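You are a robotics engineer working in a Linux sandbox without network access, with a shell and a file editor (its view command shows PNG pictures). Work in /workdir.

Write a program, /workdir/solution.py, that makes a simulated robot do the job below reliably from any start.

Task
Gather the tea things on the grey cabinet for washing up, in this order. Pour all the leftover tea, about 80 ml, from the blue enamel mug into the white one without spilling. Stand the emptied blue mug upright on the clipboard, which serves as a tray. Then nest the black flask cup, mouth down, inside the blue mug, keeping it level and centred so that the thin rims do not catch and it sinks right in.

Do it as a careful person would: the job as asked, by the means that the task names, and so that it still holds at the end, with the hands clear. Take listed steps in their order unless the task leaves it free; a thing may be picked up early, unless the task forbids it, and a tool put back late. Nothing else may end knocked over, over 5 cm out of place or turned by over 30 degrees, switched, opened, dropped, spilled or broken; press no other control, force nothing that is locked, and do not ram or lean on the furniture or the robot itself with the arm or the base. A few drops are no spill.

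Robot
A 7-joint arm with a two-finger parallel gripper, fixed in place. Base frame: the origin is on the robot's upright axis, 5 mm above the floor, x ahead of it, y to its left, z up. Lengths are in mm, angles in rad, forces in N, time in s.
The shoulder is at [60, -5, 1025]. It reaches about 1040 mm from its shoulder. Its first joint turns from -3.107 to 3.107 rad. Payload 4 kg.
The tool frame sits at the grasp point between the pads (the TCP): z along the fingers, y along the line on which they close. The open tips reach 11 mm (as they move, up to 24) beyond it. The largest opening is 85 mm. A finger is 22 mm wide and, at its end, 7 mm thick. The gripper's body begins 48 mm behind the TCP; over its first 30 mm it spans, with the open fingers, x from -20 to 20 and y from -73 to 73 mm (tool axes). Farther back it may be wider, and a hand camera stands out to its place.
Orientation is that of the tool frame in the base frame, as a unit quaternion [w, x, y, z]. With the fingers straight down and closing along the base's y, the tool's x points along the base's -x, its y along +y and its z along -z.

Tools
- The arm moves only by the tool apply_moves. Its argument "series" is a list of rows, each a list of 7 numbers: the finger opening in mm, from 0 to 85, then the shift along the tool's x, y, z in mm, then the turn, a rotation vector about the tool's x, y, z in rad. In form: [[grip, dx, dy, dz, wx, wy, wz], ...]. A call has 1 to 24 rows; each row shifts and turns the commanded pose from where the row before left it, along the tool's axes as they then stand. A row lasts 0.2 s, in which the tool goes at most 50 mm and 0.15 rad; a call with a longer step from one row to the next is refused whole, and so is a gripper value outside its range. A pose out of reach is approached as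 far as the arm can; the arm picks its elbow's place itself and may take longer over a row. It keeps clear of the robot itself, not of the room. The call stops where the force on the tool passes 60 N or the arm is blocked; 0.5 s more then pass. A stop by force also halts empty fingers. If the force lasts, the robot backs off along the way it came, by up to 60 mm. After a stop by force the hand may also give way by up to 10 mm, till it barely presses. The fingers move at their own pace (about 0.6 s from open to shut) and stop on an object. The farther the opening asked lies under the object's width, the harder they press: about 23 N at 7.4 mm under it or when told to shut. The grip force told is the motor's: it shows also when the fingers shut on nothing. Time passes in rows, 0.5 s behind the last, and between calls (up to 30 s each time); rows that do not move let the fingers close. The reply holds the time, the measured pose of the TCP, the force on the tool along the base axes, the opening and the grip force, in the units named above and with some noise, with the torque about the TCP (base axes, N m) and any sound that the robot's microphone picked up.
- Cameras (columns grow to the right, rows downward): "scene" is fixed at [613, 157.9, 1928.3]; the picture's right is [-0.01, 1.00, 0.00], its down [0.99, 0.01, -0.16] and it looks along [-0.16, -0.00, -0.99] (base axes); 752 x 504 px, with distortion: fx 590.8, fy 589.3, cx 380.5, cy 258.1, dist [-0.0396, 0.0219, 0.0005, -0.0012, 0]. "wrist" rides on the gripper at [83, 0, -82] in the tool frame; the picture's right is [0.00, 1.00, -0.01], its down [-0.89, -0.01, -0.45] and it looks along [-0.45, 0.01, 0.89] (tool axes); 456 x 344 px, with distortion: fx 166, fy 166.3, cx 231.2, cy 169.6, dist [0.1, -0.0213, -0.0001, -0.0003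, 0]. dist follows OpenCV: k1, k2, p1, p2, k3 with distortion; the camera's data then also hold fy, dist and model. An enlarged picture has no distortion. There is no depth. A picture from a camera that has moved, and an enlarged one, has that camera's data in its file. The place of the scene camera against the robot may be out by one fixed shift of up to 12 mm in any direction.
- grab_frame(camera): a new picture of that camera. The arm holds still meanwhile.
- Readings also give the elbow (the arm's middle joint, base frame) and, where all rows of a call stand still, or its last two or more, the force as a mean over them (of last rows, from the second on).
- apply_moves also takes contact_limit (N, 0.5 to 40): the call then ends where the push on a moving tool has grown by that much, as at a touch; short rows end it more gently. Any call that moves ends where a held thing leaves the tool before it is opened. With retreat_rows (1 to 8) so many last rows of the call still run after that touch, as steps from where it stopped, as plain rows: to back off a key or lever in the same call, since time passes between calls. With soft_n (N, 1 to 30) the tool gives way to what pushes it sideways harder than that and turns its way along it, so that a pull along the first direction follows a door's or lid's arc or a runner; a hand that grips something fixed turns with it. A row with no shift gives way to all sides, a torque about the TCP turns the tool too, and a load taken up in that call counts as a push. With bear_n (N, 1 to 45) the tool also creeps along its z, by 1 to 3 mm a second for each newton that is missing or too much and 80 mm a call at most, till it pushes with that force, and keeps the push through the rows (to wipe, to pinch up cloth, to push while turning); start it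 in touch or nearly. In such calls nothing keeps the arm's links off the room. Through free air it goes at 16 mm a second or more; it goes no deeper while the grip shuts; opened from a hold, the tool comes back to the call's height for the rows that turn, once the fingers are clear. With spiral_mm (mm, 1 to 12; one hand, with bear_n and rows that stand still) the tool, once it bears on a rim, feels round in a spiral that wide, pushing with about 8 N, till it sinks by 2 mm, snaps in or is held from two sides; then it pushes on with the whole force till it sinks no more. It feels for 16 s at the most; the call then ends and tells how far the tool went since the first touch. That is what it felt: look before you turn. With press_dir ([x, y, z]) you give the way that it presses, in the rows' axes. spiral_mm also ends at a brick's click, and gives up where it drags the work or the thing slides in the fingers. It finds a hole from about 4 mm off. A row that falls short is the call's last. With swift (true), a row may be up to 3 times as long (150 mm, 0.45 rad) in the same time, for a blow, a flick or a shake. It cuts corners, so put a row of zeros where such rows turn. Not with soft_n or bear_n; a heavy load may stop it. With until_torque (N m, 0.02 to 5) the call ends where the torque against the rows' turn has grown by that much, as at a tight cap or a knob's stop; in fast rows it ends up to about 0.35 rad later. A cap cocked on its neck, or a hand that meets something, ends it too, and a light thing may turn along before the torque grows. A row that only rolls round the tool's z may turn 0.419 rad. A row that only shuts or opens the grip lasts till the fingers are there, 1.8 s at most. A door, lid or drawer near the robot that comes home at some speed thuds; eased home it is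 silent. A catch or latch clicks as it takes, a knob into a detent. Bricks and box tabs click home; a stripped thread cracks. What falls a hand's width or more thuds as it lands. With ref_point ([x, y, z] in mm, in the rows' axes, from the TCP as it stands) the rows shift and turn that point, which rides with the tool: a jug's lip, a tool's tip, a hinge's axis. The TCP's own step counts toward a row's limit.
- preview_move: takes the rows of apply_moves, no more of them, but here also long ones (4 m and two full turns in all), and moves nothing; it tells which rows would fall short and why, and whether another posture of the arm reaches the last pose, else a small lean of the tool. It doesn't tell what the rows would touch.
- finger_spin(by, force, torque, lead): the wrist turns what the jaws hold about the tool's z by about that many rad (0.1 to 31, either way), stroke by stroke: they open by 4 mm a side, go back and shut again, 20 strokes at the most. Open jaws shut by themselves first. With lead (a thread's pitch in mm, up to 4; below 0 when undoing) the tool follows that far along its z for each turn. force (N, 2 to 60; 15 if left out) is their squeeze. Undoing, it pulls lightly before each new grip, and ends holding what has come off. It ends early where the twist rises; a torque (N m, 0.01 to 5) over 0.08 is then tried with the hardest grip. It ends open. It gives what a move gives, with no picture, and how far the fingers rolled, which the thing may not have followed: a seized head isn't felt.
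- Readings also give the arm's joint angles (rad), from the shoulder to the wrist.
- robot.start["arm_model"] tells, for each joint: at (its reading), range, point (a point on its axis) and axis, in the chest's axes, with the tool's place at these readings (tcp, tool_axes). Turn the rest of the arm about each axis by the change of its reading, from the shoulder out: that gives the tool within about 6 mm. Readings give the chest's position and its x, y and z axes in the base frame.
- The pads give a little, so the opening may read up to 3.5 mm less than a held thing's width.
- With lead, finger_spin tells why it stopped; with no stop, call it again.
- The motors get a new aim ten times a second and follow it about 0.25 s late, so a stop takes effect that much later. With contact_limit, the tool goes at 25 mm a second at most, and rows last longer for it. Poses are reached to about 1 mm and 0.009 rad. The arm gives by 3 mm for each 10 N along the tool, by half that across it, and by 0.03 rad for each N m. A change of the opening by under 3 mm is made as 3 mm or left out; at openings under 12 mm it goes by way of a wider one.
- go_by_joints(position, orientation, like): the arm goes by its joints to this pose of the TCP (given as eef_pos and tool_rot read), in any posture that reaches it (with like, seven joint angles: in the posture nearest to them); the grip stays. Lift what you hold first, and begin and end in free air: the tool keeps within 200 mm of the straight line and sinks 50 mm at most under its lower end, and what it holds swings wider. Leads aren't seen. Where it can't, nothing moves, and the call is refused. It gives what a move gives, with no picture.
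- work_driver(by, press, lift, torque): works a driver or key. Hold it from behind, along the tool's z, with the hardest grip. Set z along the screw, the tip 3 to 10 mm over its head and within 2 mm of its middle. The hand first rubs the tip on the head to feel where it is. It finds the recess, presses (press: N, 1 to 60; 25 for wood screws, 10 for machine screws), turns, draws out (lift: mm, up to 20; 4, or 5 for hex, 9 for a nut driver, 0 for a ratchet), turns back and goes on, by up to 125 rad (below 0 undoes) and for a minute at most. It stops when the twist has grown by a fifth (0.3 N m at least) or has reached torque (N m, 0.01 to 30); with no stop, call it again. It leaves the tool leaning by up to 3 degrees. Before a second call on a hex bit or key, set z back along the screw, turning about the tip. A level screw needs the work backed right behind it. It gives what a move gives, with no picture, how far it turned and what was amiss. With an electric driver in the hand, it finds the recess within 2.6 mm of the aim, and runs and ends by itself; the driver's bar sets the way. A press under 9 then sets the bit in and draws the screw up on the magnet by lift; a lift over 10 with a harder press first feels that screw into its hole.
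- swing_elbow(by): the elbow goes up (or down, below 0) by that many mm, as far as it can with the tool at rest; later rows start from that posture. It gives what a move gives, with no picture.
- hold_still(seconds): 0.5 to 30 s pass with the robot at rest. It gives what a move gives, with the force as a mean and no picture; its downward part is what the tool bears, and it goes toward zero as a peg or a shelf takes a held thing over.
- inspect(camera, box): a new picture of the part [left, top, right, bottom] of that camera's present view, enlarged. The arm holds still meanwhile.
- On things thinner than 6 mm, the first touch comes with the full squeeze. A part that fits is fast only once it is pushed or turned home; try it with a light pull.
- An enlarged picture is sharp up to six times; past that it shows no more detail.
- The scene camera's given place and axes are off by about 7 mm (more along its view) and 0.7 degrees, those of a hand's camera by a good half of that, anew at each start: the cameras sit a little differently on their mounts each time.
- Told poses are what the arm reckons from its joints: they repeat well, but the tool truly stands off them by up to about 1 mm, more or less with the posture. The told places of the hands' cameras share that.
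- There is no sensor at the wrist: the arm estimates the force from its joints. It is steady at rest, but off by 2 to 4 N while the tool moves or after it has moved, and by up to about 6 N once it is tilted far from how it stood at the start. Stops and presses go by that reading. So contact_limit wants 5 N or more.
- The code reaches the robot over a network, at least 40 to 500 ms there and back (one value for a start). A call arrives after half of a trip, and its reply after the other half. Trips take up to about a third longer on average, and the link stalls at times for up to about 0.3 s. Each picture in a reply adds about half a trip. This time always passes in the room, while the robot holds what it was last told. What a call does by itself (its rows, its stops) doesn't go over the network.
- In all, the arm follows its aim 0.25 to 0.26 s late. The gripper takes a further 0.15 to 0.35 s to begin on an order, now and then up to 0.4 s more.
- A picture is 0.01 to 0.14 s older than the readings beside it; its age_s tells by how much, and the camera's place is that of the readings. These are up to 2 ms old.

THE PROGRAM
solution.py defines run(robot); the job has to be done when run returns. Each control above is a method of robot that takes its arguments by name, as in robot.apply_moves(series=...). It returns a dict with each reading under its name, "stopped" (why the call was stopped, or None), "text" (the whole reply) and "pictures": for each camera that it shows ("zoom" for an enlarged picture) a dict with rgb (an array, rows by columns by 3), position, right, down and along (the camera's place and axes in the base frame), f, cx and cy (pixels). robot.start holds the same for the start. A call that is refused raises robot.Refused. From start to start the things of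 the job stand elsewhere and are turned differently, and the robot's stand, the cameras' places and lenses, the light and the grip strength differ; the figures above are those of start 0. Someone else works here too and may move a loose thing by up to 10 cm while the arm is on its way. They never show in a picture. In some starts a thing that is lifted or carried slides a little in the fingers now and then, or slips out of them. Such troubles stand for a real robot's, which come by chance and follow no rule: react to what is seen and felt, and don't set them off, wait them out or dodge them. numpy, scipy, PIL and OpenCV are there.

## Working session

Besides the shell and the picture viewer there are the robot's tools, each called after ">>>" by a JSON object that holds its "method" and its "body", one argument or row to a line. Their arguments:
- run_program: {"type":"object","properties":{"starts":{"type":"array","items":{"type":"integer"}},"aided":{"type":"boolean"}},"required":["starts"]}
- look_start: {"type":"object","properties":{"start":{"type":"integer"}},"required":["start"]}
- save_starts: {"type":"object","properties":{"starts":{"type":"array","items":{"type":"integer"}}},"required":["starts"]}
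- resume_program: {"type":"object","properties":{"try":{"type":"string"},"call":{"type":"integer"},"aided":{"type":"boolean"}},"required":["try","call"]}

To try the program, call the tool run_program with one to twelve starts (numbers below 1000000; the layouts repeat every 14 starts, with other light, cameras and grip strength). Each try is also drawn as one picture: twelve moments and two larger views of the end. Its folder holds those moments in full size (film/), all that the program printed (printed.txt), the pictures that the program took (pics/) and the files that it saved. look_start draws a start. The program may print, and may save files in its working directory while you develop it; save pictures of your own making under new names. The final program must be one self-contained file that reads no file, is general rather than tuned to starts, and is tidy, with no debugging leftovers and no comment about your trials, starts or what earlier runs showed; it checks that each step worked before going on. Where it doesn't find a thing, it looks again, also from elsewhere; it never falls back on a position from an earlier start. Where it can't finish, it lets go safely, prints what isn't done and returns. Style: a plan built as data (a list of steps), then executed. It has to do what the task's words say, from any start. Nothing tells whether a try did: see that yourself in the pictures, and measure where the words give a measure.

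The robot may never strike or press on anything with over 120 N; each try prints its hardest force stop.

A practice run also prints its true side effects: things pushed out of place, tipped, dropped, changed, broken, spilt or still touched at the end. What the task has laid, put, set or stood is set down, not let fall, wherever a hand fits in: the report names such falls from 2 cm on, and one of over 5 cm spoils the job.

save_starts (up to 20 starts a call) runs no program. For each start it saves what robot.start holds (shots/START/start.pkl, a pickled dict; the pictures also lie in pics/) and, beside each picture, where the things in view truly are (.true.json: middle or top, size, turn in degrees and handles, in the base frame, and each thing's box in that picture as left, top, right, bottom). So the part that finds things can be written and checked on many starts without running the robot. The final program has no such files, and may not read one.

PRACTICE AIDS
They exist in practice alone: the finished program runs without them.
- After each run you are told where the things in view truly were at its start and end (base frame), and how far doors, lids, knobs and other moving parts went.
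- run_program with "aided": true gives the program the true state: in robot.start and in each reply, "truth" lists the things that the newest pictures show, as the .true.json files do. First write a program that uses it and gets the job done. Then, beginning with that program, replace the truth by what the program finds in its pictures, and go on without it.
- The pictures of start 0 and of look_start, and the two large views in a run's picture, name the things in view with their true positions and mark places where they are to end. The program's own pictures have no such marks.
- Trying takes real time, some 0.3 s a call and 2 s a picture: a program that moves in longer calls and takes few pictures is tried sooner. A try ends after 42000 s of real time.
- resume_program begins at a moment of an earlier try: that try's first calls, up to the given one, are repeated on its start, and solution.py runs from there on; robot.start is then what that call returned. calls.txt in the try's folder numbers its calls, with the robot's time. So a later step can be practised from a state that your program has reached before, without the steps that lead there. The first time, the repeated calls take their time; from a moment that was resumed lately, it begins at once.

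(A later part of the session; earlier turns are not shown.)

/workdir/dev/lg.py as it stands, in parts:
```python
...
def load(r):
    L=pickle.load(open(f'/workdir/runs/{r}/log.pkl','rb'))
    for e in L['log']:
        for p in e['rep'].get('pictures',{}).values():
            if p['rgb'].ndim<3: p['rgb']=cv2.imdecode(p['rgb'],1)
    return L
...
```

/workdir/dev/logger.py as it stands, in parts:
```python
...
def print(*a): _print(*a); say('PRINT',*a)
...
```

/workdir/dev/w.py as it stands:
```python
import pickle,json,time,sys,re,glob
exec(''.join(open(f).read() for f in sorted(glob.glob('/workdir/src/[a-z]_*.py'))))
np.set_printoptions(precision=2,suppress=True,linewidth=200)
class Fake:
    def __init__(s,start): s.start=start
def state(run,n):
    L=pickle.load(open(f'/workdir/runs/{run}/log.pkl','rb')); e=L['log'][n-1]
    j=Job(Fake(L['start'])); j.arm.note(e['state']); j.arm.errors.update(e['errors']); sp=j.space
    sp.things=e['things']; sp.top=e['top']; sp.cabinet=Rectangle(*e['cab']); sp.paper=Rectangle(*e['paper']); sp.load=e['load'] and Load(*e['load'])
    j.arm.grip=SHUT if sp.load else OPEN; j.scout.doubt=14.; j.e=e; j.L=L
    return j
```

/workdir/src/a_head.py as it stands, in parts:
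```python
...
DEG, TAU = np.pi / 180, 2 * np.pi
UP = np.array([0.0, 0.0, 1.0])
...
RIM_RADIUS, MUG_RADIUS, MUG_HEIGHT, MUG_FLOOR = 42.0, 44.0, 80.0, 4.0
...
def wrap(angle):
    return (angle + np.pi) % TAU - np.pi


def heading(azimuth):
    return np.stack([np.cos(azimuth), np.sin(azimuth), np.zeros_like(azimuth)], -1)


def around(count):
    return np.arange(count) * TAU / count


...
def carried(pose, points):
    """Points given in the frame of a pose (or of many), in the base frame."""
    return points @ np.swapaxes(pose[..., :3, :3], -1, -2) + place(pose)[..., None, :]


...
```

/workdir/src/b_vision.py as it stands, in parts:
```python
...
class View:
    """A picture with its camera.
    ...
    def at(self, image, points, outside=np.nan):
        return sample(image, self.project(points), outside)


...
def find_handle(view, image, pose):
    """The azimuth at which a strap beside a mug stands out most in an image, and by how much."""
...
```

View /workdir/tmp/a.png

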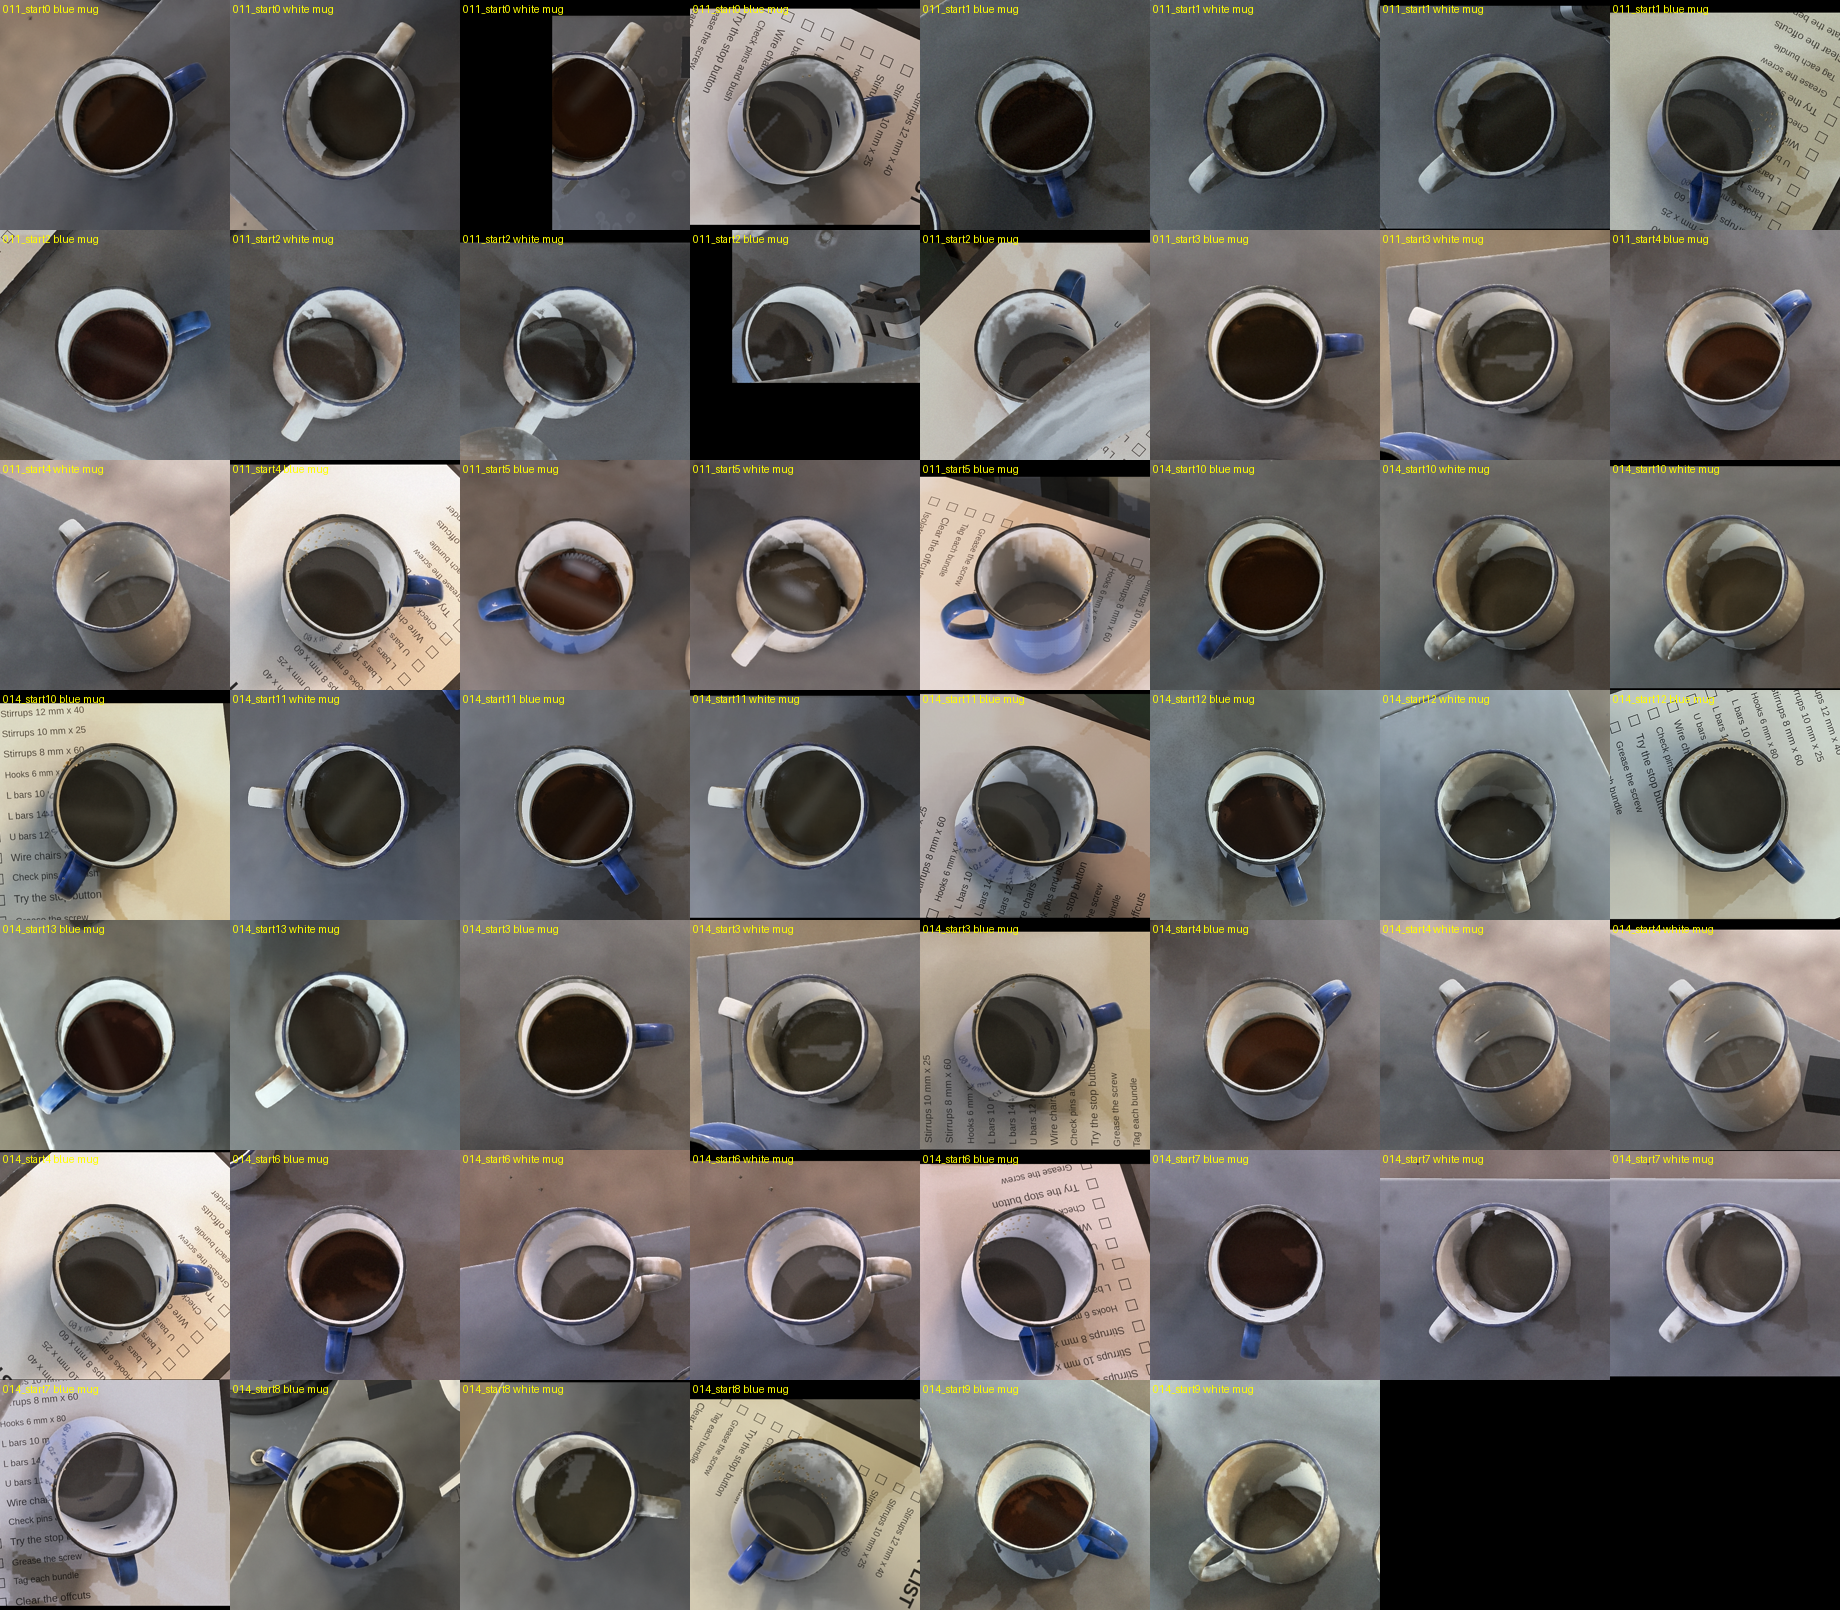

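```bash
cd /workdir/dev; cat > id3.py <<'E'
exec(open('w.py').read())
M=pickle.load(open('/workdir/tmp/mugs.pkl','rb'))
rows=[]
for m in M:
    v=View(m['pic'],m['err'],m['bl']); pose=m['pose']
    ring=lambda r,h: v.at(v.blue,carried(pose,r*heading(around(90))+h*UP))
    rim=ring(RIM_RADIUS+1.3,-1.5); 
    f1=np.nanmedian(rim)-np.nanmedian(ring(RIM_RADIUS-2.5,-4.3))
    f2=np.nanmedian(rim)-np.nanmedian(v.blue)
    hb=find_handle(v,v.blue,pose); hl=find_handle(v,v.light,pose)
    e=wrap((hb if m['name']=='blue mug' else hl)[0]-m['yaw']*DEG)/DEG
    rows.append((m['name'],m['cam'],f1,f2,hb[1],hl[1],e,m['run'],m['n'],m['share']))
for n in('blue mug','white mug'):
    for c in('scene','wrist'):
        A=np.array([r[2:7] for r in rows if r[:2]==(n,c)])
        print(n,c,len(A)); print(np.percentile(A,[0,5,25,50,75,95,100],axis=0).T)
for r in rows:
    if abs(r[6])>12 or (r[0]=='blue mug' and r[4]<.25) or (r[0]=='white mug' and (r[5]<.22 or r[4]>.1)): print(r[:2],np.array(r[2:7]),r[7:])
E
python3 id3.py
```

```text
blue mug scene 30
[[ -0.07  -0.07  -0.05  -0.01   0.     0.04   0.08]
 [ -0.04  -0.03  -0.02  -0.     0.02   0.05   0.08]
 [  0.13   0.34   0.47   0.53   0.58   0.7    0.82]
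 [  0.01   0.04   0.05   0.08   0.14   0.3    0.31]
 [-17.    -5.    -4.    -1.5    0.     3.65   6.  ]]
blue mug wrist 150
[[  -0.09   -0.06   -0.04   -0.01    0.01    0.03    0.05]
 [  -0.09   -0.04   -0.01    0.      0.02    0.04    0.09]
 [   0.01    0.04    0.3     0.47    0.56    0.75    0.82]
 [   0.02    0.03    0.06    0.11    0.19    0.5     0.84]
 [-140.    -24.55   -2.     -1.      1.     29.25  106.  ]]
white mug scene 24
[[ 0.16  0.17  0.23  0.26  0.27  0.31  0.34]
 [ 0.13  0.15  0.17  0.22  0.24  0.27  0.27]
 [ 0.01  0.01  0.02  0.03  0.04  0.14  0.16]
 [ 0.14  0.24  0.42  0.51  0.55  0.64  0.65]
 [-6.   -4.   -2.    0.    1.25  2.85  3.  ]]
white mug wrist 53
[[   0.14    0.17    0.21    0.22    0.25    0.3     0.34]
 [   0.08    0.12    0.18    0.2     0.23    0.27    0.31]
 [   0.      0.01    0.02    0.04    0.06    0.14    0.27]
 [   0.07    0.1     0.25    0.47    0.55    0.64    0.7 ]
 [-180.   -124.8    -2.     -1.      2.      4.    172.  ]]
('blue mug', 'wrist') [ -0.    -0.01   0.08   0.07 106.  ] ('011_start0', 37, np.float64(0.8671328671328672))
('blue mug', 'wrist') [ -0.02   0.03   0.06   0.05 -24.  ] ('011_start2', 31, np.float64(0.8113207547169812))
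('blue mug', 'wrist') [ -0.08  -0.03   0.11   0.72 -98.  ] ('011_start2', 36, np.float64(0.9090909090909092))
('blue mug', 'wrist') [ 0.02 -0.04  0.23  0.11 -3.  ] ('011_start2', 74, np.float64(0.6684027777777778))
('blue mug', 'scene') [ -0.02  -0.01   0.13   0.05 -17.  ] ('011_start2', 78, np.float64(0.8102189781021898))
('blue mug', 'wrist') [ -0.01  -0.02   0.04   0.16 -27.  ] ('011_start2', 93, np.float64(0.8481012658227848))
('blue mug', 'wrist') [ -0.04  -0.03   0.18   0.74 -99.  ] ('011_start2', 98, np.float64(0.9090909090909092))
('blue mug', 'wrist') [-0.05 -0.07  0.03  0.04 46.  ] ('011_start2', 116, np.float64(0.8930817610062893))
('white mug', 'wrist') [   0.21    0.2     0.05    0.15 -138.  ] ('011_start3', 33, np.float64(0.78125))
('blue mug', 'wrist') [-0.    0.01  0.23  0.29  2.  ] ('011_start3', 38, np.float64(0.8811188811188811))
('white mug', 'wrist') [ 0.22  0.19  0.17  0.5  -2.  ] ('011_start3', 44, np.float64(0.9010416666666666))
('white mug', 'wrist') [ 0.27  0.21  0.11  0.17 -2.  ] ('011_start3', 47, np.float64(0.88268156424581))
('white mug', 'wrist') [ 0.32  0.21  0.12  0.16 -2.  ] ('011_start3', 60, np.float64(0.8491620111731844))
('white mug', 'wrist') [   0.14    0.15    0.04    0.1  -104.  ] ('011_start4', 59, np.float64(0.8017241379310346))
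('white mug', 'wrist') [  0.2    0.24   0.01   0.07 -98.  ] ('011_start4', 62, np.float64(0.7936507936507937))
('blue mug', 'wrist') [-0.03  0.02  0.24  0.06 -4.  ] ('011_start5', 17, np.float64(0.8854166666666666))
('blue mug', 'wrist') [ -0.     0.02   0.03   0.07 -19.  ] ('014_start10', 31, np.float64(0.9096774193548387))
('blue mug', 'wrist') [-0.   -0.07  0.12  0.04 -4.  ] ('014_start10', 79, np.float64(0.9447852760736196))
('blue mug', 'wrist') [  0.03   0.03   0.12   0.23 -33.  ] ('014_start11', 32, np.float64(0.8513513513513513))
('blue mug', 'wrist') [-0.01 -0.    0.08  0.16 -9.  ] ('014_start11', 39, np.float64(0.8402777777777778))
('white mug', 'wrist') [   0.29    0.17    0.05    0.12 -180.  ] ('014_start11', 45, np.float64(0.90625))
('white mug', 'wrist') [   0.34    0.28    0.13    0.22 -156.  ] ('014_start11', 48, np.float64(0.8571428571428572))
('blue mug', 'wrist') [ 0.    0.01  0.2   0.18 21.  ] ('014_start11', 82, np.float64(0.909090909090909))
('blue mug', 'wrist') [ -0.03   0.02   0.03   0.04 -97.  ] ('014_start11', 100, np.float64(0.8741721854304635))
('blue mug', 'wrist') [ 0.02  0.02  0.17  0.24 -6.  ] ('014_start12', 17, np.float64(0.8541666666666666))
('white mug', 'wrist') [0.22 0.18 0.05 0.13 3.  ] ('014_start13', 30, np.float64(0.8125))
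('white mug', 'wrist') [ 0.22  0.19  0.12  0.65 -1.  ] ('014_start13', 54, np.float64(0.8787878787878788))
('blue mug', 'wrist') [  -0.03    0.03    0.04    0.03 -117.  ] ('014_start13', 111, np.float64(0.8395061728395062))
('blue mug', 'wrist') [-0.01 -0.    0.25  0.04 -2.  ] ('014_start3', 16, np.float64(0.9010416666666666))
('white mug', 'wrist') [0.23 0.24 0.12 0.39 2.  ] ('014_start3', 25, np.float64(0.8958333333333334))
('blue mug', 'wrist') [0.   0.02 0.23 0.28 6.  ] ('014_start3', 38, np.float64(0.9027777777777778))
('white mug', 'wrist') [ 0.2   0.19  0.19  0.42 -2.  ] ('014_start3', 44, np.float64(0.9010416666666666))
('white mug', 'wrist') [ 0.25  0.21  0.12  0.15 22.  ] ('014_start3', 47, np.float64(0.8461538461538463))
('blue mug', 'wrist') [  -0.03   -0.08    0.01    0.13 -140.  ] ('014_start3', 98, np.float64(0.8813559322033898))
('white mug', 'wrist') [   0.15    0.16    0.04    0.1  -116.  ] ('014_start4', 67, np.float64(0.7552083333333334))
('white mug', 'wrist') [  0.16   0.22   0.05   0.14 172.  ] ('014_start4', 70, np.float64(0.792))
('white mug', 'scene') [0.24 0.27 0.15 0.25 2.  ] ('014_start6', 9, np.float64(0.9895833333333334))
('blue mug', 'wrist') [ 0.03  0.01  0.06  0.34 65.  ] ('014_start6', 33, np.float64(0.9113924050632912))
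('white mug', 'scene') [ 0.26  0.27  0.16  0.24 -4.  ] ('014_start6', 34, np.float64(0.9739583333333334))
('blue mug', 'wrist') [  0.02   0.02   0.02   0.02 -25.  ] ('014_start6', 40, np.float64(0.9166666666666666))
('white mug', 'wrist') [0.17 0.11 0.27 0.24 2.  ] ('014_start6', 46, np.float64(0.846153846153846))
('blue mug', 'wrist') [ 0.01  0.06  0.1   0.49 59.  ] ('014_start6', 78, np.float64(0.9559748427672956))
('blue mug', 'wrist') [ 0.01  0.09  0.13  0.09 41.  ] ('014_start6', 95, np.float64(0.9065934065934066))
('blue mug', 'wrist') [0.03 0.01 0.23 0.05 1.  ] ('014_start7', 12, np.float64(0.8229166666666666))
('blue mug', 'wrist') [ 0.02 -0.01  0.04  0.12 57.  ] ('014_start7', 33, np.float64(0.8374999999999999))
('blue mug', 'wrist') [ 0.   -0.01  0.2   0.11 -5.  ] ('014_start7', 40, np.float64(0.8461538461538463))
('blue mug', 'wrist') [-0.04 -0.04  0.03  0.02 36.  ] ('014_start7', 81, np.float64(0.8679245283018868))
('blue mug', 'wrist') [-0.03  0.    0.11  0.5  -5.  ] ('014_start8', 38, np.float64(0.8714285714285714))
('white mug', 'wrist') [ 0.26  0.16  0.    0.09 -5.  ] ('014_start8', 47, np.float64(0.9153439153439153))
('blue mug', 'wrist') [-0.05 -0.06  0.01  0.1  60.  ] ('014_start8', 130, np.float64(0.9052631578947369))
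('white mug', 'scene') [ 0.26  0.13  0.03  0.14 -6.  ] ('014_start9', 8, np.float64(0.9166666666666666))
```

```bash
cd /workdir; cat runs/014_start8/notes.txt | cut -c1-200 | sed -n 40,140p; cat runs/014_start8/printed.txt; cat dev/tr.py
```

```text
[50 105s] load 0.88  [ 5.3 38.9 -7.9] lean 30.2 tilt 70.2 w 9.2 24.4 q3 0.086
[52 112s] load 0.89  [ 5.4 38.8 -7.8] lean 30.1 tilt 84.9 w 9.2 25.0 q3 0.195
[54 119s] load 0.84  [ 5.5 38.8 -8. ] lean 30.4 tilt 100.5 w 9.2 25.3 q3 0.276
[56 124s] load 0.64 NO [ 5.5 38.8 -8. ] lean 30.4 tilt 114.8 w 9.2 24.4 q3 0.349
[59 134s] load 0.87  [ 4.7 39.2 -7.5] lean 27.0 tilt 41.3 w 8.8 24.8 q3 -0.058
[60 134s] sight white mug wrist 0.90  [657.6  -4.4 976.1] err [ 0.2 -1.   0.1]
[60 134s] tea 0.00
[63 142s] sight white mug scene 0.96  [659.8  -3.4 973.7] err [ 2.5 -0.1 -2.3]
[64 142s] sight cup scene 0.86  [666.3 267.5 959.1] err [-0.7  2.5 -3.9]
[66 142s] paper 0.82 [463.8 381.6 899.7] 135 [205.8 284.2] [475.0, 387.0, 905.0]
[69 159s] elbow by 21 q3 -0.64 -> -0.21
[71 159s] paper 0.84 [468.  381.7 899.7] 136 [205.8 284.2] [475.0, 387.0, 905.0]
[72 159s] load 0.94  [ 4.5 39.2 -7.3] lean 26.6 tilt 0.4 w 8.8 24.8 q3 -0.215
[74 168s]   > stand_on_clipboard/set_down/rise/follow stopped in row 12: the force on the tool changed by as much as was asked; the commanded pose now lies on the r [459.9, 343.8, 969.7] [1.4, -1.0, 0
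[78 173s] sight blue mug wrist 0.93  [469.5 383.2 980.3] err [1.2 0.9 0.3]
[80 179s] sight cup wrist 0.89  [667.6 263.8 961. ] err [ 0.6 -1.2 -2. ]
[82 182s] sight cup wrist 0.88  [668.4 264.3 963.1] err [ 1.4 -0.7  0.1]
[83 182s] sight blue mug scene 0.62 NO [464.6 383.6 979. ] err [-3.7  1.3 -1. ]
[83 182s] sight blue mug wrist out of view
[85 182s] sight blue mug scene 0.61 NO [464.7 383.4 979.4] err [-3.6  1.2 -0.6]
[87 182s] sight blue mug wrist 0.15 NO [493.1 291.9 973.5] err [ 24.7 -90.4  -6.5]
[88 182s] sight white mug scene 0.97  [659.8  -3.4 973.2] err [ 2.5 -0.1 -2.8]
[90 182s] flask 23.8 23.8 [ 803.6  101.3 1150.2] [795.0, 100.0, 1023.0]
[93 195s] sight cup wrist 0.91  [668.1 264.  963.2] err [ 1.1 -1.   0.2]
[96 200s] load 0.47 NO [  0.  -0. -10.] lean 0.0 tilt 0.1 w 72.5 0.1 q3 0.443
[96 200s] PRINT Could not nest the cup in the blue mug: the cup does not sit right in the hand
[98 206s] TRUTH cup [681.0, 294.0, 929.0] 142.0 -> [681.0, 283.0, 929.0] 142.0 tilt 0 tcp [668.1, 264.3, 986.2]
[99 212s] TRUTH cup [681.0, 283.0, 929.0] 142.0 -> [664.0, 295.0, 929.0] 147.0 tilt 0 tcp [666.8, 264.5, 1039.4]
[103 220s] elbow by 36 q3 -1.60 -> -1.02
[104 220s] sight blue mug scene 0.95  [463.8 384.5 976.7] err [-4.5  2.2 -3.3]
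[104 220s]    handle (-56 0.72) true -58.0 
[105 220s] sight white mug scene 0.97  [659.8  -3.4 973.3] err [ 2.5 -0.1 -2.7]
[106 220s] sight cup scene 0.17 NO [668.5 278.3 961.3] err [  4.5 -16.7  -1.7]
[106 220s] sight cup wrist out of view
[108 220s] sight cup scene 0.86  [662.8 298.2 958.5] err [-1.2  3.2 -4.5]
[108 220s]    cup? cup rim 0.15 
[110 220s] flask 22.7 22.7 [ 803.6  101.3 1150.2] [795.0, 100.0, 1023.0]
[112 234s] elbow by 80 q3 -1.35 -> -0.38
[113 234s] sight blue mug wrist 0.94  [469.4 382.7 979.8] err [ 1.1  0.4 -0.2]
[113 234s] cup top 0.99 [  0.7  -0.6 -23.8]
[115 237s] sight cup wrist 0.82  [665.3 293.9 961.2] err [ 1.3 -1.1 -1.8]
[115 237s]    cup? cup rim 0.16 
[117 241s] sight cup wrist 0.84  [665.4 294.3 962. ] err [ 1.4 -0.7 -1. ]
[118 241s] sight blue mug scene 0.93  [464.  384.3 977.2] err [-4.3  2.  -2.8]
[118 241s]    handle (-26 0.06) (-170 0.05) true -58.0 
[119 241s] sight white mug scene 0.97  [659.8  -3.4 973.2] err [ 2.5 -0.1 -2.8]
[121 241s] flask 23.7 23.7 [ 803.6  101.3 1150.2] [795.0, 100.0, 1023.0]
[124 249s] sight cup wrist 0.84  [665.3 294.3 962.6] err [ 1.3 -0.7 -0.4]
[127 254s] load 0.98  [  1.8   0.1 -10. ] lean 7.8 tilt 0.3 w 72.8 25.2 q3 -0.117
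[130 261s] sight blue mug wrist 0.91  [468.7 382.6 980.2] err [0.4 0.3 0.2]
[131 261s] load 0.98  [ 1.5  0.3 -9.1] lean 7.3 tilt 0.7 w 72.8 24.8 q3 -0.288
[133 267s] load 0.96  [ 1.6  0.3 -9.4] lean 7.0 tilt 0.2 w 72.8 24.7 q3 -0.3
[137 283s] TRUTH cup [468.0, 382.0, 976.0] -169.0 -> [467.0, 383.0, 937.0] -169.0 tilt 0 tcp [469.4, 381.3, 1000.9]
[142 293s] sight blue mug wrist 0.97  [468.1 381.8 979.5] err [ 0.5 -0.7 -0.5]
[142 293s] cup top 1.00 [ 0.1 -0.  -3.9]
[144 293s] paper 0.88 [468.1 381.8 899.7] 135 [205.8 284.2] [475.0, 387.0, 905.0]
[144 293s] PRINT The tea is poured, and the cup is nested in the blue mug on the clipboard.
Could not nest the cup in the blue mug: the cup does not sit right in the hand
The tea is poured, and the cup is nested in the blue mug on the clipboard.
cpu 57
[39 76s] TRUTH blue mug [504.0, 61.0, 936.0] -137.0 -> [507.0, 63.0, 937.0] -135.0 tilt 1 tcp [480.3, 72.5, 967.1]
[98 206s] TRUTH cup [681.0, 294.0, 929.0] 142.0 -> [681.0, 283.0, 929.0] 142.0 tilt 0 tcp [668.1, 264.3, 986.2]
[99 212s] TRUTH cup [681.0, 283.0, 929.0] 142.0 -> [664.0, 295.0, 929.0] 147.0 tilt 0 tcp [666.8, 264.5, 1039.4]
[137 283s] TRUTH cup [468.0, 382.0, 976.0] -169.0 -> [467.0, 383.0, 937.0] -169.0 tilt 0 tcp [469.4, 381.3, 1000.9]
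import sys,pickle
L=pickle.load(open(f'/workdir/runs/{sys.argv[1]}/log.pkl','rb'))
for e in L['log'][int(sys.argv[2])-1:int(sys.argv[3])]:
    s=e['state']; o=[]
    for n in sys.argv[4:]:
        t=e['T'][n]; o+=[t['centre'],t['yaw'],t['tilt'],t['foot_top_z']]
    print(e['n'],e['where'][-18:],s['time_s'],s['eef_pos'],s['width'],s['gripper_force'],s['wrist_force'],'|',*o)
```

```bash
cd /workdir/dev; python3 tr.py 014_start8 92 101 cup; grep -n "NO \[.* 0.1 q3\|PRINT" ../runs/011_start2/notes.txt; sed -n 92,102p ../runs/014_start8/calls.txt | cut -c1-200; python3 - <<'E'
import pickle
L=pickle.load(open('/workdir/runs/014_start8/log.pkl','rb'))
for e in L['log'][93:99]: print(e['n'],e['call'],e['rep']['text'][:900]); print()
E
```

```text
92 pick_up/follow 194.7 [667.8, 265.0, 953.7] 85.2 0.0 [-0.2, 0.4, 0.6] | [667.0, 265.0, 929.0] 161.0 0 [896.0, 963.0]
93 nd/spot/sight/zoom 194.7 [667.8, 265.0, 953.7] 85.2 0.0 [-0.2, 0.4, 0.6] | [667.0, 265.0, 929.0] 161.0 0 [896.0, 963.0]
94 pick_up/fingers 197.9 [668.0, 264.7, 953.2] 73.2 24.7 [0.5, -0.3, 0.3] | [667.0, 266.0, 929.0] 161.0 0 [896.0, 963.0]
95 ick_up/rise/follow 199.8 [668.4, 264.9, 981.3] 72.5 0.1 [0.2, -1.5, -1.7] | [675.0, 264.0, 934.0] 151.0 6 [897.0, 972.0]
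96 ad/watch_load/zoom 199.8 [668.4, 264.9, 981.3] 72.5 0.1 [0.2, -1.5, -1.7] | [681.0, 271.0, 929.0] 140.0 0 [896.0, 963.0]
97 recover/wait 203.9 [668.3, 264.4, 986.7] 0.0 15.4 [-0.8, -1.5, 3.7] | [681.0, 294.0, 929.0] 142.0 0 [896.0, 962.0]
98 ver/let_go/fingers 206.3 [668.1, 264.3, 986.2] 85.2 0.0 [0.4, -1.8, -0.6] | [681.0, 283.0, 929.0] 142.0 0 [896.0, 963.0]
99 let_go/rise/follow 212.3 [666.8, 264.5, 1039.4] 85.2 0.0 [2.2, -0.1, 0.1] | [664.0, 295.0, 929.0] 147.0 0 [896.0, 963.0]
100 ver/let_go/fingers 213.6 [666.4, 263.5, 1040.4] 85.2 0.1 [1.4, 0.3, 0.3] | [664.0, 295.0, 929.0] 147.0 0 [896.0, 963.0]
101 /step_back/fingers 214.9 [666.4, 263.5, 1040.4] 85.2 0.2 [1.4, 0.3, 0.3] | [664.0, 295.0, 929.0] 147.0 0 [896.0, 963.0]
48:[64 128s] PRINT Could not stand the blue mug on the clipboard: there is no clear way within reach
61:[82 150s] PRINT Could not stand the blue mug on the clipboard: the hand camera does not see the blue mug standing
95:[137 251s] load 0.53 NO [ 0. -0.  6.] lean 0.0 tilt 0.2 w 72.0 0.1 q3 0.319
96:[137 251s] PRINT Could not nest the cup in the blue mug: the cup does not sit right in the hand
114:[171 310s] PRINT The tea is poured, and the cup is nested in the blue mug on the clipboard.
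92 194.7 s apply_moves
93 195.1 s inspect
94 197.9 s apply_moves
95 199.8 s apply_moves
96 200.2 s inspect
97 203.9 s hold_still
98 206.3 s apply_moves
99 212.3 s apply_moves
100 213.6 s apply_moves
101 214.9 s apply_moves
102 218.0 s apply_moves
94 apply_moves time_s: 197.9
eef_pos: [668.0, 264.7, 953.2]
tool_rot: [0.0, 1.0, 0.003, 0.001]
wrist_force: [0.5, -0.3, 0.3]
mean force: [0.54, -0.17, 0.31]
moment: [0.0, 0.1, -0.05]
width: 73.2
gripper_force: 24.7
joint angles: [0.527, 0.984, 0.449, 0.6, -0.37, 1.6, -0.274]
elbow: [367.1, 171.9, 1255.1]
joints allow a turn about the tool's z of: [2.967, -3.491]
chest position: [-0.2, -0.1, 1024.8]
chest axes: [[1.0, 0.0, 0.0], [0.0, 1.0, 0.0], [0.0, 0.0, 1.0]]

95 apply_moves time_s: 199.8
eef_pos: [668.4, 264.9, 981.3]
tool_rot: [0.0, 1.0, 0.003, 0.001]
wrist_force: [0.2, -1.5, -1.7]
moment: [0.14, 0.15, -0.13]
width: 72.5
gripper_force: 0.1
joint angles: [0.508, 0.988, 0.443, 0.496, -0.37, 1.695, -0.295]
elbow: [371.0, 165.9, 1254.0]
joints allow a turn about the tool's z of: [2.793, -3.491]
chest position: [-0.2, -0.1, 1024.8]
chest axes: [[1.0, 0.0, 0.0], [0.0, 1.0, 0.0], [0.0, 0.0, 1.0]]

96 inspect 1.94 times; it has an f, cx and cy of its own

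97 hold_still time_s: 203.9
eef_pos: [668.3, 264.4, 986.7]
tool_rot: [-0.004, 1.0, 0.003, 0.002]
wrist_force: [-0.8, -1.5, 3.7]
mean force: [-0.69, -1.49, 3.72]
moment: [0.14, -0.04, -0.12]
width: 0.0
gripper_force: 15.4
joint angles: [0.503, 0.986, 0.442, 0.485, -0.374, 1.703, -0.295]
elbow: [372.1, 164.1, 1255.1]
chest position: [-0.3, -0.2, 1024.8]
chest axes: [[1.0, 0.0, 0.0001], [0.0, 1.0, 0.0001], [-0.0001, -0.0001, 1.0]]

98 apply_moves time_s: 206.3
eef_pos: [668.1, 264.3, 986.2]
tool_rot: [-0.004, 1.0, 0.003, 0.002]
wrist_force: [0.4, -1.8, -0.6]
mean force: [0.21, -1.7, -1.31]
moment: [0.17, 0.15, -0.12]
width: 85.2
gripper_force: 0.0
joint angles: [0.503, 0.984, 0.44, 0.49, -0.374, 1.7, -0.293]
elbow: [371.1, 164.1, 1256.0]
joints allow a turn about the tool's z of: [2.793, -3.491]
chest position: [-0.2, -0.1, 1024.8]
chest axes: [[1.0, 0.0, 0.0], [0.0, 1.0, 0.0], [0.0, 0.0, 1.0]]

99 apply_moves time_s: 212.3
eef_pos: [666.8, 264.5, 1039.4]
tool_rot: [-0.004, 1.0, -0.001, 0.002]
wrist_force: [2.2, -0.1, 0.1]
moment: [0.03, 0.26, -0.1]
width: 85.2
gripper_force: 0.0
joint angles: [0.405, 1.127, -1.319, 0.035, 1.299, 1.998, -0.445]
elbow: [410.9, 138.9, 1211.0]
joints allow a turn about the tool's z of: [0.0, 0.0]
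chest position: [-0.2, -0.1, 1024.8]
chest axes: [[1.0, -0.0001, 0.0], [0.0001, 1.0, 0.0], [0.0, 0.0, 1.0]]
```

```bash
cd /workdir; sed -n 44,116p runs/011_start2/notes.txt | cut -c1-170; grep -h TRUTH runs/014*/notes.txt | grep -v "cup \[.*9[67][0-9].0\].*-> .*9[34][0-9].0\]" | cut -c1-170
```

```text
[59 121s] tea 0.00
[61 128s] sight cup wrist out of view
[62 128s] sight cup scene 0.87  [555.1 301.1 959.5] err [ 3.1  4.1 -6.5]
[64 128s] paper 0.81 [320.9 393.5 902.1] 120 [235.2 324.8] [317.0, 389.0, 909.0]
[64 128s] PRINT Could not stand the blue mug on the clipboard: there is no clear way within reach
[67 138s]   > recover/set_down/rise/follow stopped in row 12: the force on the tool changed by as much as was asked; the commanded pose now lies on the r [628.5, 13.2, 96
[73 150s] TRUTH blue mug [676.0, 31.0, 939.0] -8.0 -> [588.0, 5.0, 939.0] -7.0 tilt 0 tcp [659.5, 18.7, 1037.7]
[74 150s] sight blue mug wrist 0.12 NO [671.1  43.1 976.2] err [97.5 36.3 -2.8]
[76 150s] sight blue mug wrist 0.84  [572.    6.  978.2] err [-1.6 -0.8 -0.8]
[76 150s]    handle (-10 0.17) (22 0.13) true -7.0 REJECTED
[76 150s] sight blue mug wrist out of view
[77 150s] sight blue mug wrist 0.13 NO [636.1 -49.4 986.5] err [ 62.5 -56.2   7.5]
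[78 150s] sight blue mug scene 0.20 NO [656.9  28.3 982.4] err [83.3 21.5  3.4]
[80 150s] sight blue mug scene 0.66  [575.    5.9 978.3] err [ 1.4 -0.8 -0.7]
[80 150s]    handle (-24 0.11) (-4 0.05) true -7.0 REJECTED
[81 150s] sight blue mug scene 0.34 NO [330.5 545.  980.3] err [-243.2  538.3    1.3]
[82 150s] sight blue mug scene 0.22 NO [564.6 -74.5 973.1] err [ -9.1 -81.3  -5.9]
[82 150s] PRINT Could not stand the blue mug on the clipboard: the hand camera does not see the blue mug standing
[88 173s] sight blue mug wrist 0.20 NO [653.1  32.4 975.7] err [79.4 25.7 -3.3]
[90 173s] sight blue mug wrist 0.80  [571.4   6.5 977.6] err [-2.2 -0.3 -1.4]
[90 173s]    handle (-8 0.65) true -7.0 
[92 185s] elbow by 17 q3 -0.57 -> -0.24
[93 185s] sight blue mug wrist 0.85  [572.9   6.7 978.3] err [-0.7 -0.1 -0.7]
[94 185s] sight white mug wrist 0.69  [591.1 138.1 977.6] err [ 0.7  1.2 -1.4]
[94 185s] sight cup wrist out of view
[95 185s] sight cup scene 0.88  [554.8 300.8 960.3] err [ 2.8  3.8 -5.7]
[98 192s] sight blue mug wrist 0.91  [572.7   6.5 978.7] err [-0.9 -0.3 -0.3]
[99 194s] TRUTH blue mug [588.0, 5.0, 939.0] -7.0 -> [586.0, 8.0, 940.0] -4.0 tilt 1 tcp [543.1, -15.5, 968.3]
[101 196s] load 0.88  [ 6.  38.4 -7.4] lean 29.8 tilt 4.5 w 9.2 20.9 q3 -0.216
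[101 196s] sight cup wrist out of view
[102 196s] sight cup scene 0.87  [554.8 300.8 960.2] err [ 2.8  3.8 -5.8]
[104 196s] paper 0.80 [320.9 393.5 902.1] 120 [235.2 324.8] [317.0, 389.0, 909.0]
[107 210s] elbow by 16 q3 -0.59 -> -0.26
[109 210s] paper 0.63 [318.3 392.  902.1] 120 [226.8 313.2] [317.0, 389.0, 909.0]
[110 210s] load 0.91  [ 5.4 38.6 -8.1] lean 27.4 tilt 2.5 w 8.8 21.3 q3 -0.264
[112 217s]   > stand_on_clipboard/set_down/rise/follow stopped in row 11: the force on the tool changed by as much as was asked; the commanded pose now lies on the r [319
[116 222s] sight blue mug wrist 0.89  [317.9 392.2 982.4] err [ 0.2 -0.7 -1.6]
[118 228s] sight cup wrist 0.81  [551.9 296.2 965.3] err [-0.1 -0.8 -0.7]
[118 228s]    cup? cup rim 0.23 
[120 231s] sight cup wrist 0.84  [550.3 296.4 963. ] err [-1.7 -0.6 -3. ]
[120 231s] sight blue mug wrist out of view
[121 231s] sight blue mug scene 0.42 NO [316.3 392.8 984. ] err [-1.4 -0.  -0. ]
[123 231s] sight blue mug wrist 0.16 NO [509.1 364.6 989. ] err [191.4 -28.3   5. ]
[124 231s] sight blue mug wrist 0.19 NO [460.  442.3 967.8] err [142.4  49.4 -16.2]
[125 231s] sight blue mug wrist 0.19 NO [584.1 401.1 981.5] err [266.5   8.2  -2.5]
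[127 231s] sight blue mug scene 0.25 NO [334.3 549.1 969.3] err [ 16.6 156.2 -14.7]
[128 231s] sight blue mug scene 0.22 NO [823.2 -20.5 979.1] err [ 505.5 -413.4   -4.9]
[129 231s] sight blue mug scene 0.25 NO [875.4 153.1 978. ] err [ 557.8 -239.7   -6. ]
[130 231s] sight white mug wrist 0.47 NO [590.8 136.7 978.7] err [ 0.4 -0.2 -0.3]
[131 231s] sight white mug scene 0.91  [592.4 137.2 980.3] err [2.  0.3 1.3]
[134 246s] sight cup wrist 0.82  [551.5 296.5 964.8] err [-0.5 -0.5 -1.2]
[137 251s] load 0.53 NO [ 0. -0.  6.] lean 0.0 tilt 0.2 w 72.0 0.1 q3 0.319
[137 251s] PRINT Could not nest the cup in the blue mug: the cup does not sit right in the hand
[145 266s] sight cup wrist 0.92  [550.7 301.4 965.2] err [-0.3 -0.6 -0.8]
[147 268s] sight cup wrist 0.88  [551.8 301.3 964.1] err [ 0.8 -0.7 -1.9]
[147 268s] sight blue mug wrist out of view
[148 268s] sight blue mug scene 0.74  [316.2 393.2 983.4] err [-1.4  0.3 -0.6]
[149 268s] sight white mug wrist 0.46 NO [591.8 133.9 978.1] err [ 1.3 -3.1 -0.9]
[150 268s] sight white mug scene 0.91  [592.4 137.2 980.3] err [2.  0.3 1.3]
[153 275s] sight cup wrist 0.90  [551.5 301.5 964.6] err [ 0.5 -0.5 -1.4]
[156 279s] load 0.93  [1.2 0.9 7.4] lean 1.3 tilt 1.8 w 70.8 20.6 q3 0.012
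[159 285s] sight blue mug wrist 0.89  [317.5 391.8 982.4] err [-0.2 -1.1 -1.6]
[160 285s] load 0.96  [0.8 1.1 7.2] lean 1.3 tilt 1.1 w 70.8 20.4 q3 -0.08
[163 293s]   > nest/follow stopped in row 6: TOUCH [318.5, 390.9, 1053.6] [1.1, 0.0, 1.1]
[164 304s]   > nest/feel_in the tool went since the first touch: [1.1, -0.6, -52.0] [319.7, 390.4, 1001.5] [-0.6, 1.1, 3.0]
[164 304s]   > nest/feel_in stopped in row 2: it sank and bears again, or is held from two sides; the commanded pose is now the measured o [319.7, 390.4, 1001.5] [-0.6, 1
[165 305s] TRUTH cup [317.0, 392.0, 960.0] 155.0 -> [317.0, 393.0, 941.0] 154.0 tilt 0 tcp [319.7, 390.2, 1001.1]
[169 310s] sight blue mug wrist 0.98  [316.5 391.8 982.3] err [-0.5 -0.8 -1.7]
[169 310s] cup top 1.00 [0.4 0.7 3. ]
[171 310s] paper 0.78 [325.8 393.8 902.1] 121 [226.8 313.2] [317.0, 389.0, 909.0]
[171 310s] PRINT The tea is poured, and the cup is nested in the blue mug on the clipboard.
[39 76s] TRUTH blue mug [523.0, -217.0, 930.0] -27.0 -> [520.0, -220.0, 931.0] -31.0 tilt 2 tcp [482.7, -185.0, 963.3]
[103 206s] TRUTH cup [531.0, 22.0, 953.0] 109.0 -> [532.0, 23.0, 931.0] 110.0 tilt 0 tcp [531.6, 21.3, 995.6]
[40 57s] TRUTH blue mug [536.0, 82.0, 938.0] 25.0 -> [536.0, 82.0, 939.0] 27.0 tilt 3 tcp [487.7, 80.4, 970.4]
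[40 69s] TRUTH blue mug [459.0, -214.0, 931.0] 92.0 -> [459.0, -218.0, 932.0] 89.0 tilt 2 tcp [432.7, -206.5, 961.3]
[48 73s] TRUTH blue mug [456.0, 166.0, 944.0] -107.0 -> [458.0, 170.0, 945.0] -103.0 tilt 2 tcp [427.4, 169.3, 974.1]
[105 178s] TRUTH cup [303.0, 341.0, 989.0] -108.0 -> [305.0, 341.0, 950.0] -111.0 tilt 0 tcp [303.5, 341.8, 1012.0]
[61 96s] TRUTH blue mug [481.0, 222.0, 937.0] -155.0 -> [484.0, 223.0, 939.0] -158.0 tilt 2 tcp [483.4, 194.5, 967.9]
[137 250s] TRUTH blue mug [288.0, 407.0, 941.0] 147.0 -> [290.0, 409.0, 942.0] 144.0 tilt 2 tcp [303.7, 400.0, 1001.0]
[41 64s] TRUTH blue mug [573.0, 178.0, 939.0] 31.0 -> [574.0, 175.0, 940.0] 28.0 tilt 1 tcp [525.9, 178.5, 969.3]
[102 175s] TRUTH cup [374.0, 344.0, 981.0] -163.0 -> [374.0, 344.0, 941.0] -165.0 tilt 0 tcp [373.6, 344.1, 1003.7]
[41 66s] TRUTH blue mug [488.0, 110.0, 934.0] 37.0 -> [490.0, 107.0, 934.0] 35.0 tilt 2 tcp [440.4, 95.3, 964.8]
[39 76s] TRUTH blue mug [504.0, 61.0, 936.0] -137.0 -> [507.0, 63.0, 937.0] -135.0 tilt 1 tcp [480.3, 72.5, 967.1]
[98 206s] TRUTH cup [681.0, 294.0, 929.0] 142.0 -> [681.0, 283.0, 929.0] 142.0 tilt 0 tcp [668.1, 264.3, 986.2]
[99 212s] TRUTH cup [681.0, 283.0, 929.0] 142.0 -> [664.0, 295.0, 929.0] 147.0 tilt 0 tcp [666.8, 264.5, 1039.4]
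```

```bash
cd /workdir; grep -h "PRINT Could" runs/014*/notes.txt | grep -v "white mug is not in view" | cut -c1-200; sed -n 1,52p runs/014_start4/notes.txt | cut -c1-150;  grep -n -B3 -A14 "set_down" runs/014_start4/notes.txt | head -24| cut -c1-150
```

```text
[1 1s] PRINT Could not take the hand out of the view: it found no way there; nothing moved
[5 7s] PRINT Could not take the hand out of the view: it found no way there; nothing moved
[7 10s] PRINT Could not get clear: it found no way there; nothing moved
[26 37s] PRINT Could not align the scene camera: no mug is in view of both cameras
[96 200s] PRINT Could not nest the cup in the blue mug: the cup does not sit right in the hand
[4 4s] paper 0.80 [306.9 404.1 904.5] 115 [205.8 284.2] [310.0, 397.0, 906.0]
[6 4s] sight blue mug scene 0.96  [493.2 231.3 961.6] err [ -1.    3.2 -15.4]
[6 4s]    handle (-160 0.34) true -155.0 
[8 4s] sight white mug scene 0.90  [570.8  36.4 959.2] err [ -2.9   0.4 -17.8]
[8 4s]    handle (-12 0.03) (-64 0.43) true -64.0 
[8 4s] cabinet 0.35 [556.3 274.5 880.4] 47 [455.8 757.7] False
[8 4s] flask 7.6 [ 792.3  142.5 1135.4] [785.0, 156.0, 1024.0]
[10 4s] sight cup scene 0.72  [599.1 354.3 954.7] err [ 0.1  5.3 -8.3]
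[10 4s]    cup? cup rim 0.24 
[12 23s] sight blue mug wrist 0.83  [488.7 227.7 986. ] err [-5.4 -0.4  9. ]
[12 23s]    handle (-160 0.39) true -155.0 
[14 27s] sight blue mug wrist 0.79  [491.6 228.2 987.1] err [-2.5  0.1 10.1]
[16 32s] sight blue mug wrist 0.85  [500.3 231.4 985.7] err [6.2 3.3 8.7]
[16 32s]    handle (-156 0.41) true -155.0 
[18 37s] elbow by 24 q3 0.94 -> 0.47
[19 37s] sight blue mug wrist 0.80  [497.8 228.9 986.5] err [3.7 0.8 9.5]
[19 37s] wrist error [ 3.4  1.   9.9  0.3 -0.1 -0.1]
[20 37s] sight blue mug wrist 0.79  [494.9 227.8 976.9] err [ 0.8 -0.3 -0.1]
[21 37s] sight blue mug scene 0.45 NO [494.5 226.4 948.2] err [  0.4  -1.8 -28.8]
[21 37s] sight white mug wrist out of view
[23 37s] sight white mug wrist 0.49 NO [573.4  37.6 906.5] err [ -0.2   1.5 -70.5]
[24 37s] sight white mug wrist 0.19 NO [672.8 479.5 954.9] err [ 99.2 443.5 -22.1]
[25 37s] sight white mug wrist 0.22 NO [768.8 159.  926.1] err [195.2 123.  -50.9]
[26 37s] sight white mug wrist 0.17 NO [334.6 417.3 961.5] err [-239.   381.3  -15.5]
[26 37s] PRINT Could not align the scene camera: no mug is in view of both cameras
[30 51s] sight blue mug scene 0.97  [493.2 231.3 961.8] err [ -0.9   3.2 -15.2]
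[31 51s] sight white mug scene 0.93  [570.7  36.5 959.4] err [ -2.9   0.4 -17.6]
[32 51s] sight cup scene 0.76  [600.4 351.6 944.9] err [  1.4   2.6 -18.1]
[34 51s] flask 9.6 9.6 [ 792.3  142.5 1135.4] [785.0, 156.0, 1024.0]
[35 51s] sight blue mug wrist 0.62 NO [495.5 229.8 975.6] err [ 1.4  1.7 -1.4]
[37 51s] sight blue mug wrist 0.48 NO [500.7 241.3 965.9] err [  6.6  13.1 -11.1]
[38 51s] sight blue mug wrist 0.61 NO [495.  228.2 976.7] err [ 0.8  0.1 -0.3]
[39 51s] sight blue mug wrist 0.21 NO [280.2 540.8 961.6] err [-213.9  312.7  -15.4]
[40 51s] sight blue mug wrist 0.11 NO [612.8 246.8 924.2] err [118.7  18.6 -52.8]
[41 51s] sight white mug wrist 0.73  [573.7  36.5 976.3] err [ 0.1  0.5 -0.7]
[42 51s] sight white mug scene 0.87  [570.8  36.2 959. ] err [ -2.8   0.2 -18. ]
[44 51s] flask 11.0 [ 791.2  154.9 1151.3] [785.0, 156.0, 1024.0]
[46 68s] elbow by 16 q3 0.75 -> 0.49
[47 68s] sight white mug wrist 0.78  [572.6  36.2 977.2] err [-1.1  0.2  0.2]
[48 68s] flask 18.0 [ 791.2  154.9 1151.3] [785.0, 156.0, 1024.0]
[51 77s] sight blue mug wrist 0.83  [494.8 228.1 977.3] err [ 0.7 -0.1  0.3]
[53 86s] sight blue mug wrist 0.90  [494.6 228.3 977.3] err [0.4 0.2 0.3]
[54 86s] sight white mug scene 0.86  [573.7  36.2 975.7] err [ 0.1  0.2 -1.3]
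[55 86s] sight cup scene 0.74  [602.5 353.5 968.3] err [3.5 4.5 5.3]
[57 86s] flask 7.9 8.4 [ 791.2  154.9 1151.3] [785.0, 156.0, 1024.0]
[60 94s] sight blue mug wrist 0.82  [494.6 228.2 977.7] err [0.4 0.  0.7]
[61 96s] TRUTH blue mug [481.0, 222.0, 937.0] -155.0 -> [484.0, 223.0, 939.0] -158.0 tilt 2 tcp [483.4, 194.5, 967.9]
[63 98s] load 0.86  [  5.2 -38.6  -8.6] lean 29.6 tilt 5.0 w 9.1 22.9 q3 0.658
[65 106s] elbow by 29 q3 0.84 -> 0.40
[66 106s] load 0.87  [  5.2 -38.7  -8.6] lean 29.9 tilt 0.5 w 9.1 23.0 q3 0.401
[67 106s] sight white mug wrist 0.76  [573.1  36.  977.7] err [-0.5 -0.   0.7]
[69 113s] load 0.84  [  5.  -38.6  -8.5] lean 29.7 tilt 44.5 w 9.1 22.6 q3 0.257
67-[94 157s] paper 0.84 [302.7 398.8 900.8] 115 [205.8 284.2] [310.0, 397.0, 906.0]
68-[97 169s] paper 0.77 [302.7 398.8 900.8] 115 [205.8 284.2] [310.0, 397.0, 906.0]
69-[98 169s] load 0.87  [  3.7 -39.5  -9. ] lean 21.2 tilt 0.4 w 8.1 22.6 q3 0.138
70:[100 176s]   > stand_on_clipboard/set_down/rise/follow stopped in row 12: the force on the tool changed by as much as was asked; the commanded pose
71-[104 181s] sight blue mug wrist 0.93  [302.4 399.1 981. ] err [ 0.7 -0.2 -0. ]
72-[106 185s] sight cup wrist 0.86  [599.2 349.  963.7] err [0.2 0.  0.7]
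73-[106 185s]    cup? cup rim 0.14 
74-[108 187s] sight cup wrist 0.85  [599.2 348.9 963.5] err [ 0.2 -0.1  0.5]
75-[109 187s] sight blue mug scene 0.98  [302.7 406.1 986.4] err [1.  6.8 5.4]
76-[109 187s]    handle (158 0.58) true 161.0 
77-[110 187s] sight white mug scene 0.71  [573.6  36.8 976.7] err [-0.1  0.8 -0.3]
78-[112 187s] flask 3.2 8.2 [ 791.2  154.9 1151.3] [785.0, 156.0, 1024.0]
79-[115 194s] sight cup wrist 0.91  [599.2 348.9 964.1] err [ 0.2 -0.1  1.1]
80-[118 198s] load 0.97  [-3.   0.6 -9.4] lean 1.2 tilt 1.4 w 72.0 20.6 q3 -0.112
81-[121 206s] sight blue mug wrist 0.93  [302.7 399.3 980.7] err [ 1.   0.  -0.3]
82-[122 206s] load 0.91  [-1.   0.3 -9.2] lean 0.2 tilt 1.4 w 72.0 20.6 q3 -0.436
83-[124 211s] load 0.90  [  7.5  -0.3 -11.5] lean 7.2 tilt 7.3 w 72.0 20.8 q3 -0.41
84-[127 225s]   > nest/rise/follow stopped in row 3: TOUCH [298.8, 395.2, 1021.4] [0.8, 0.4, -0.4]
```

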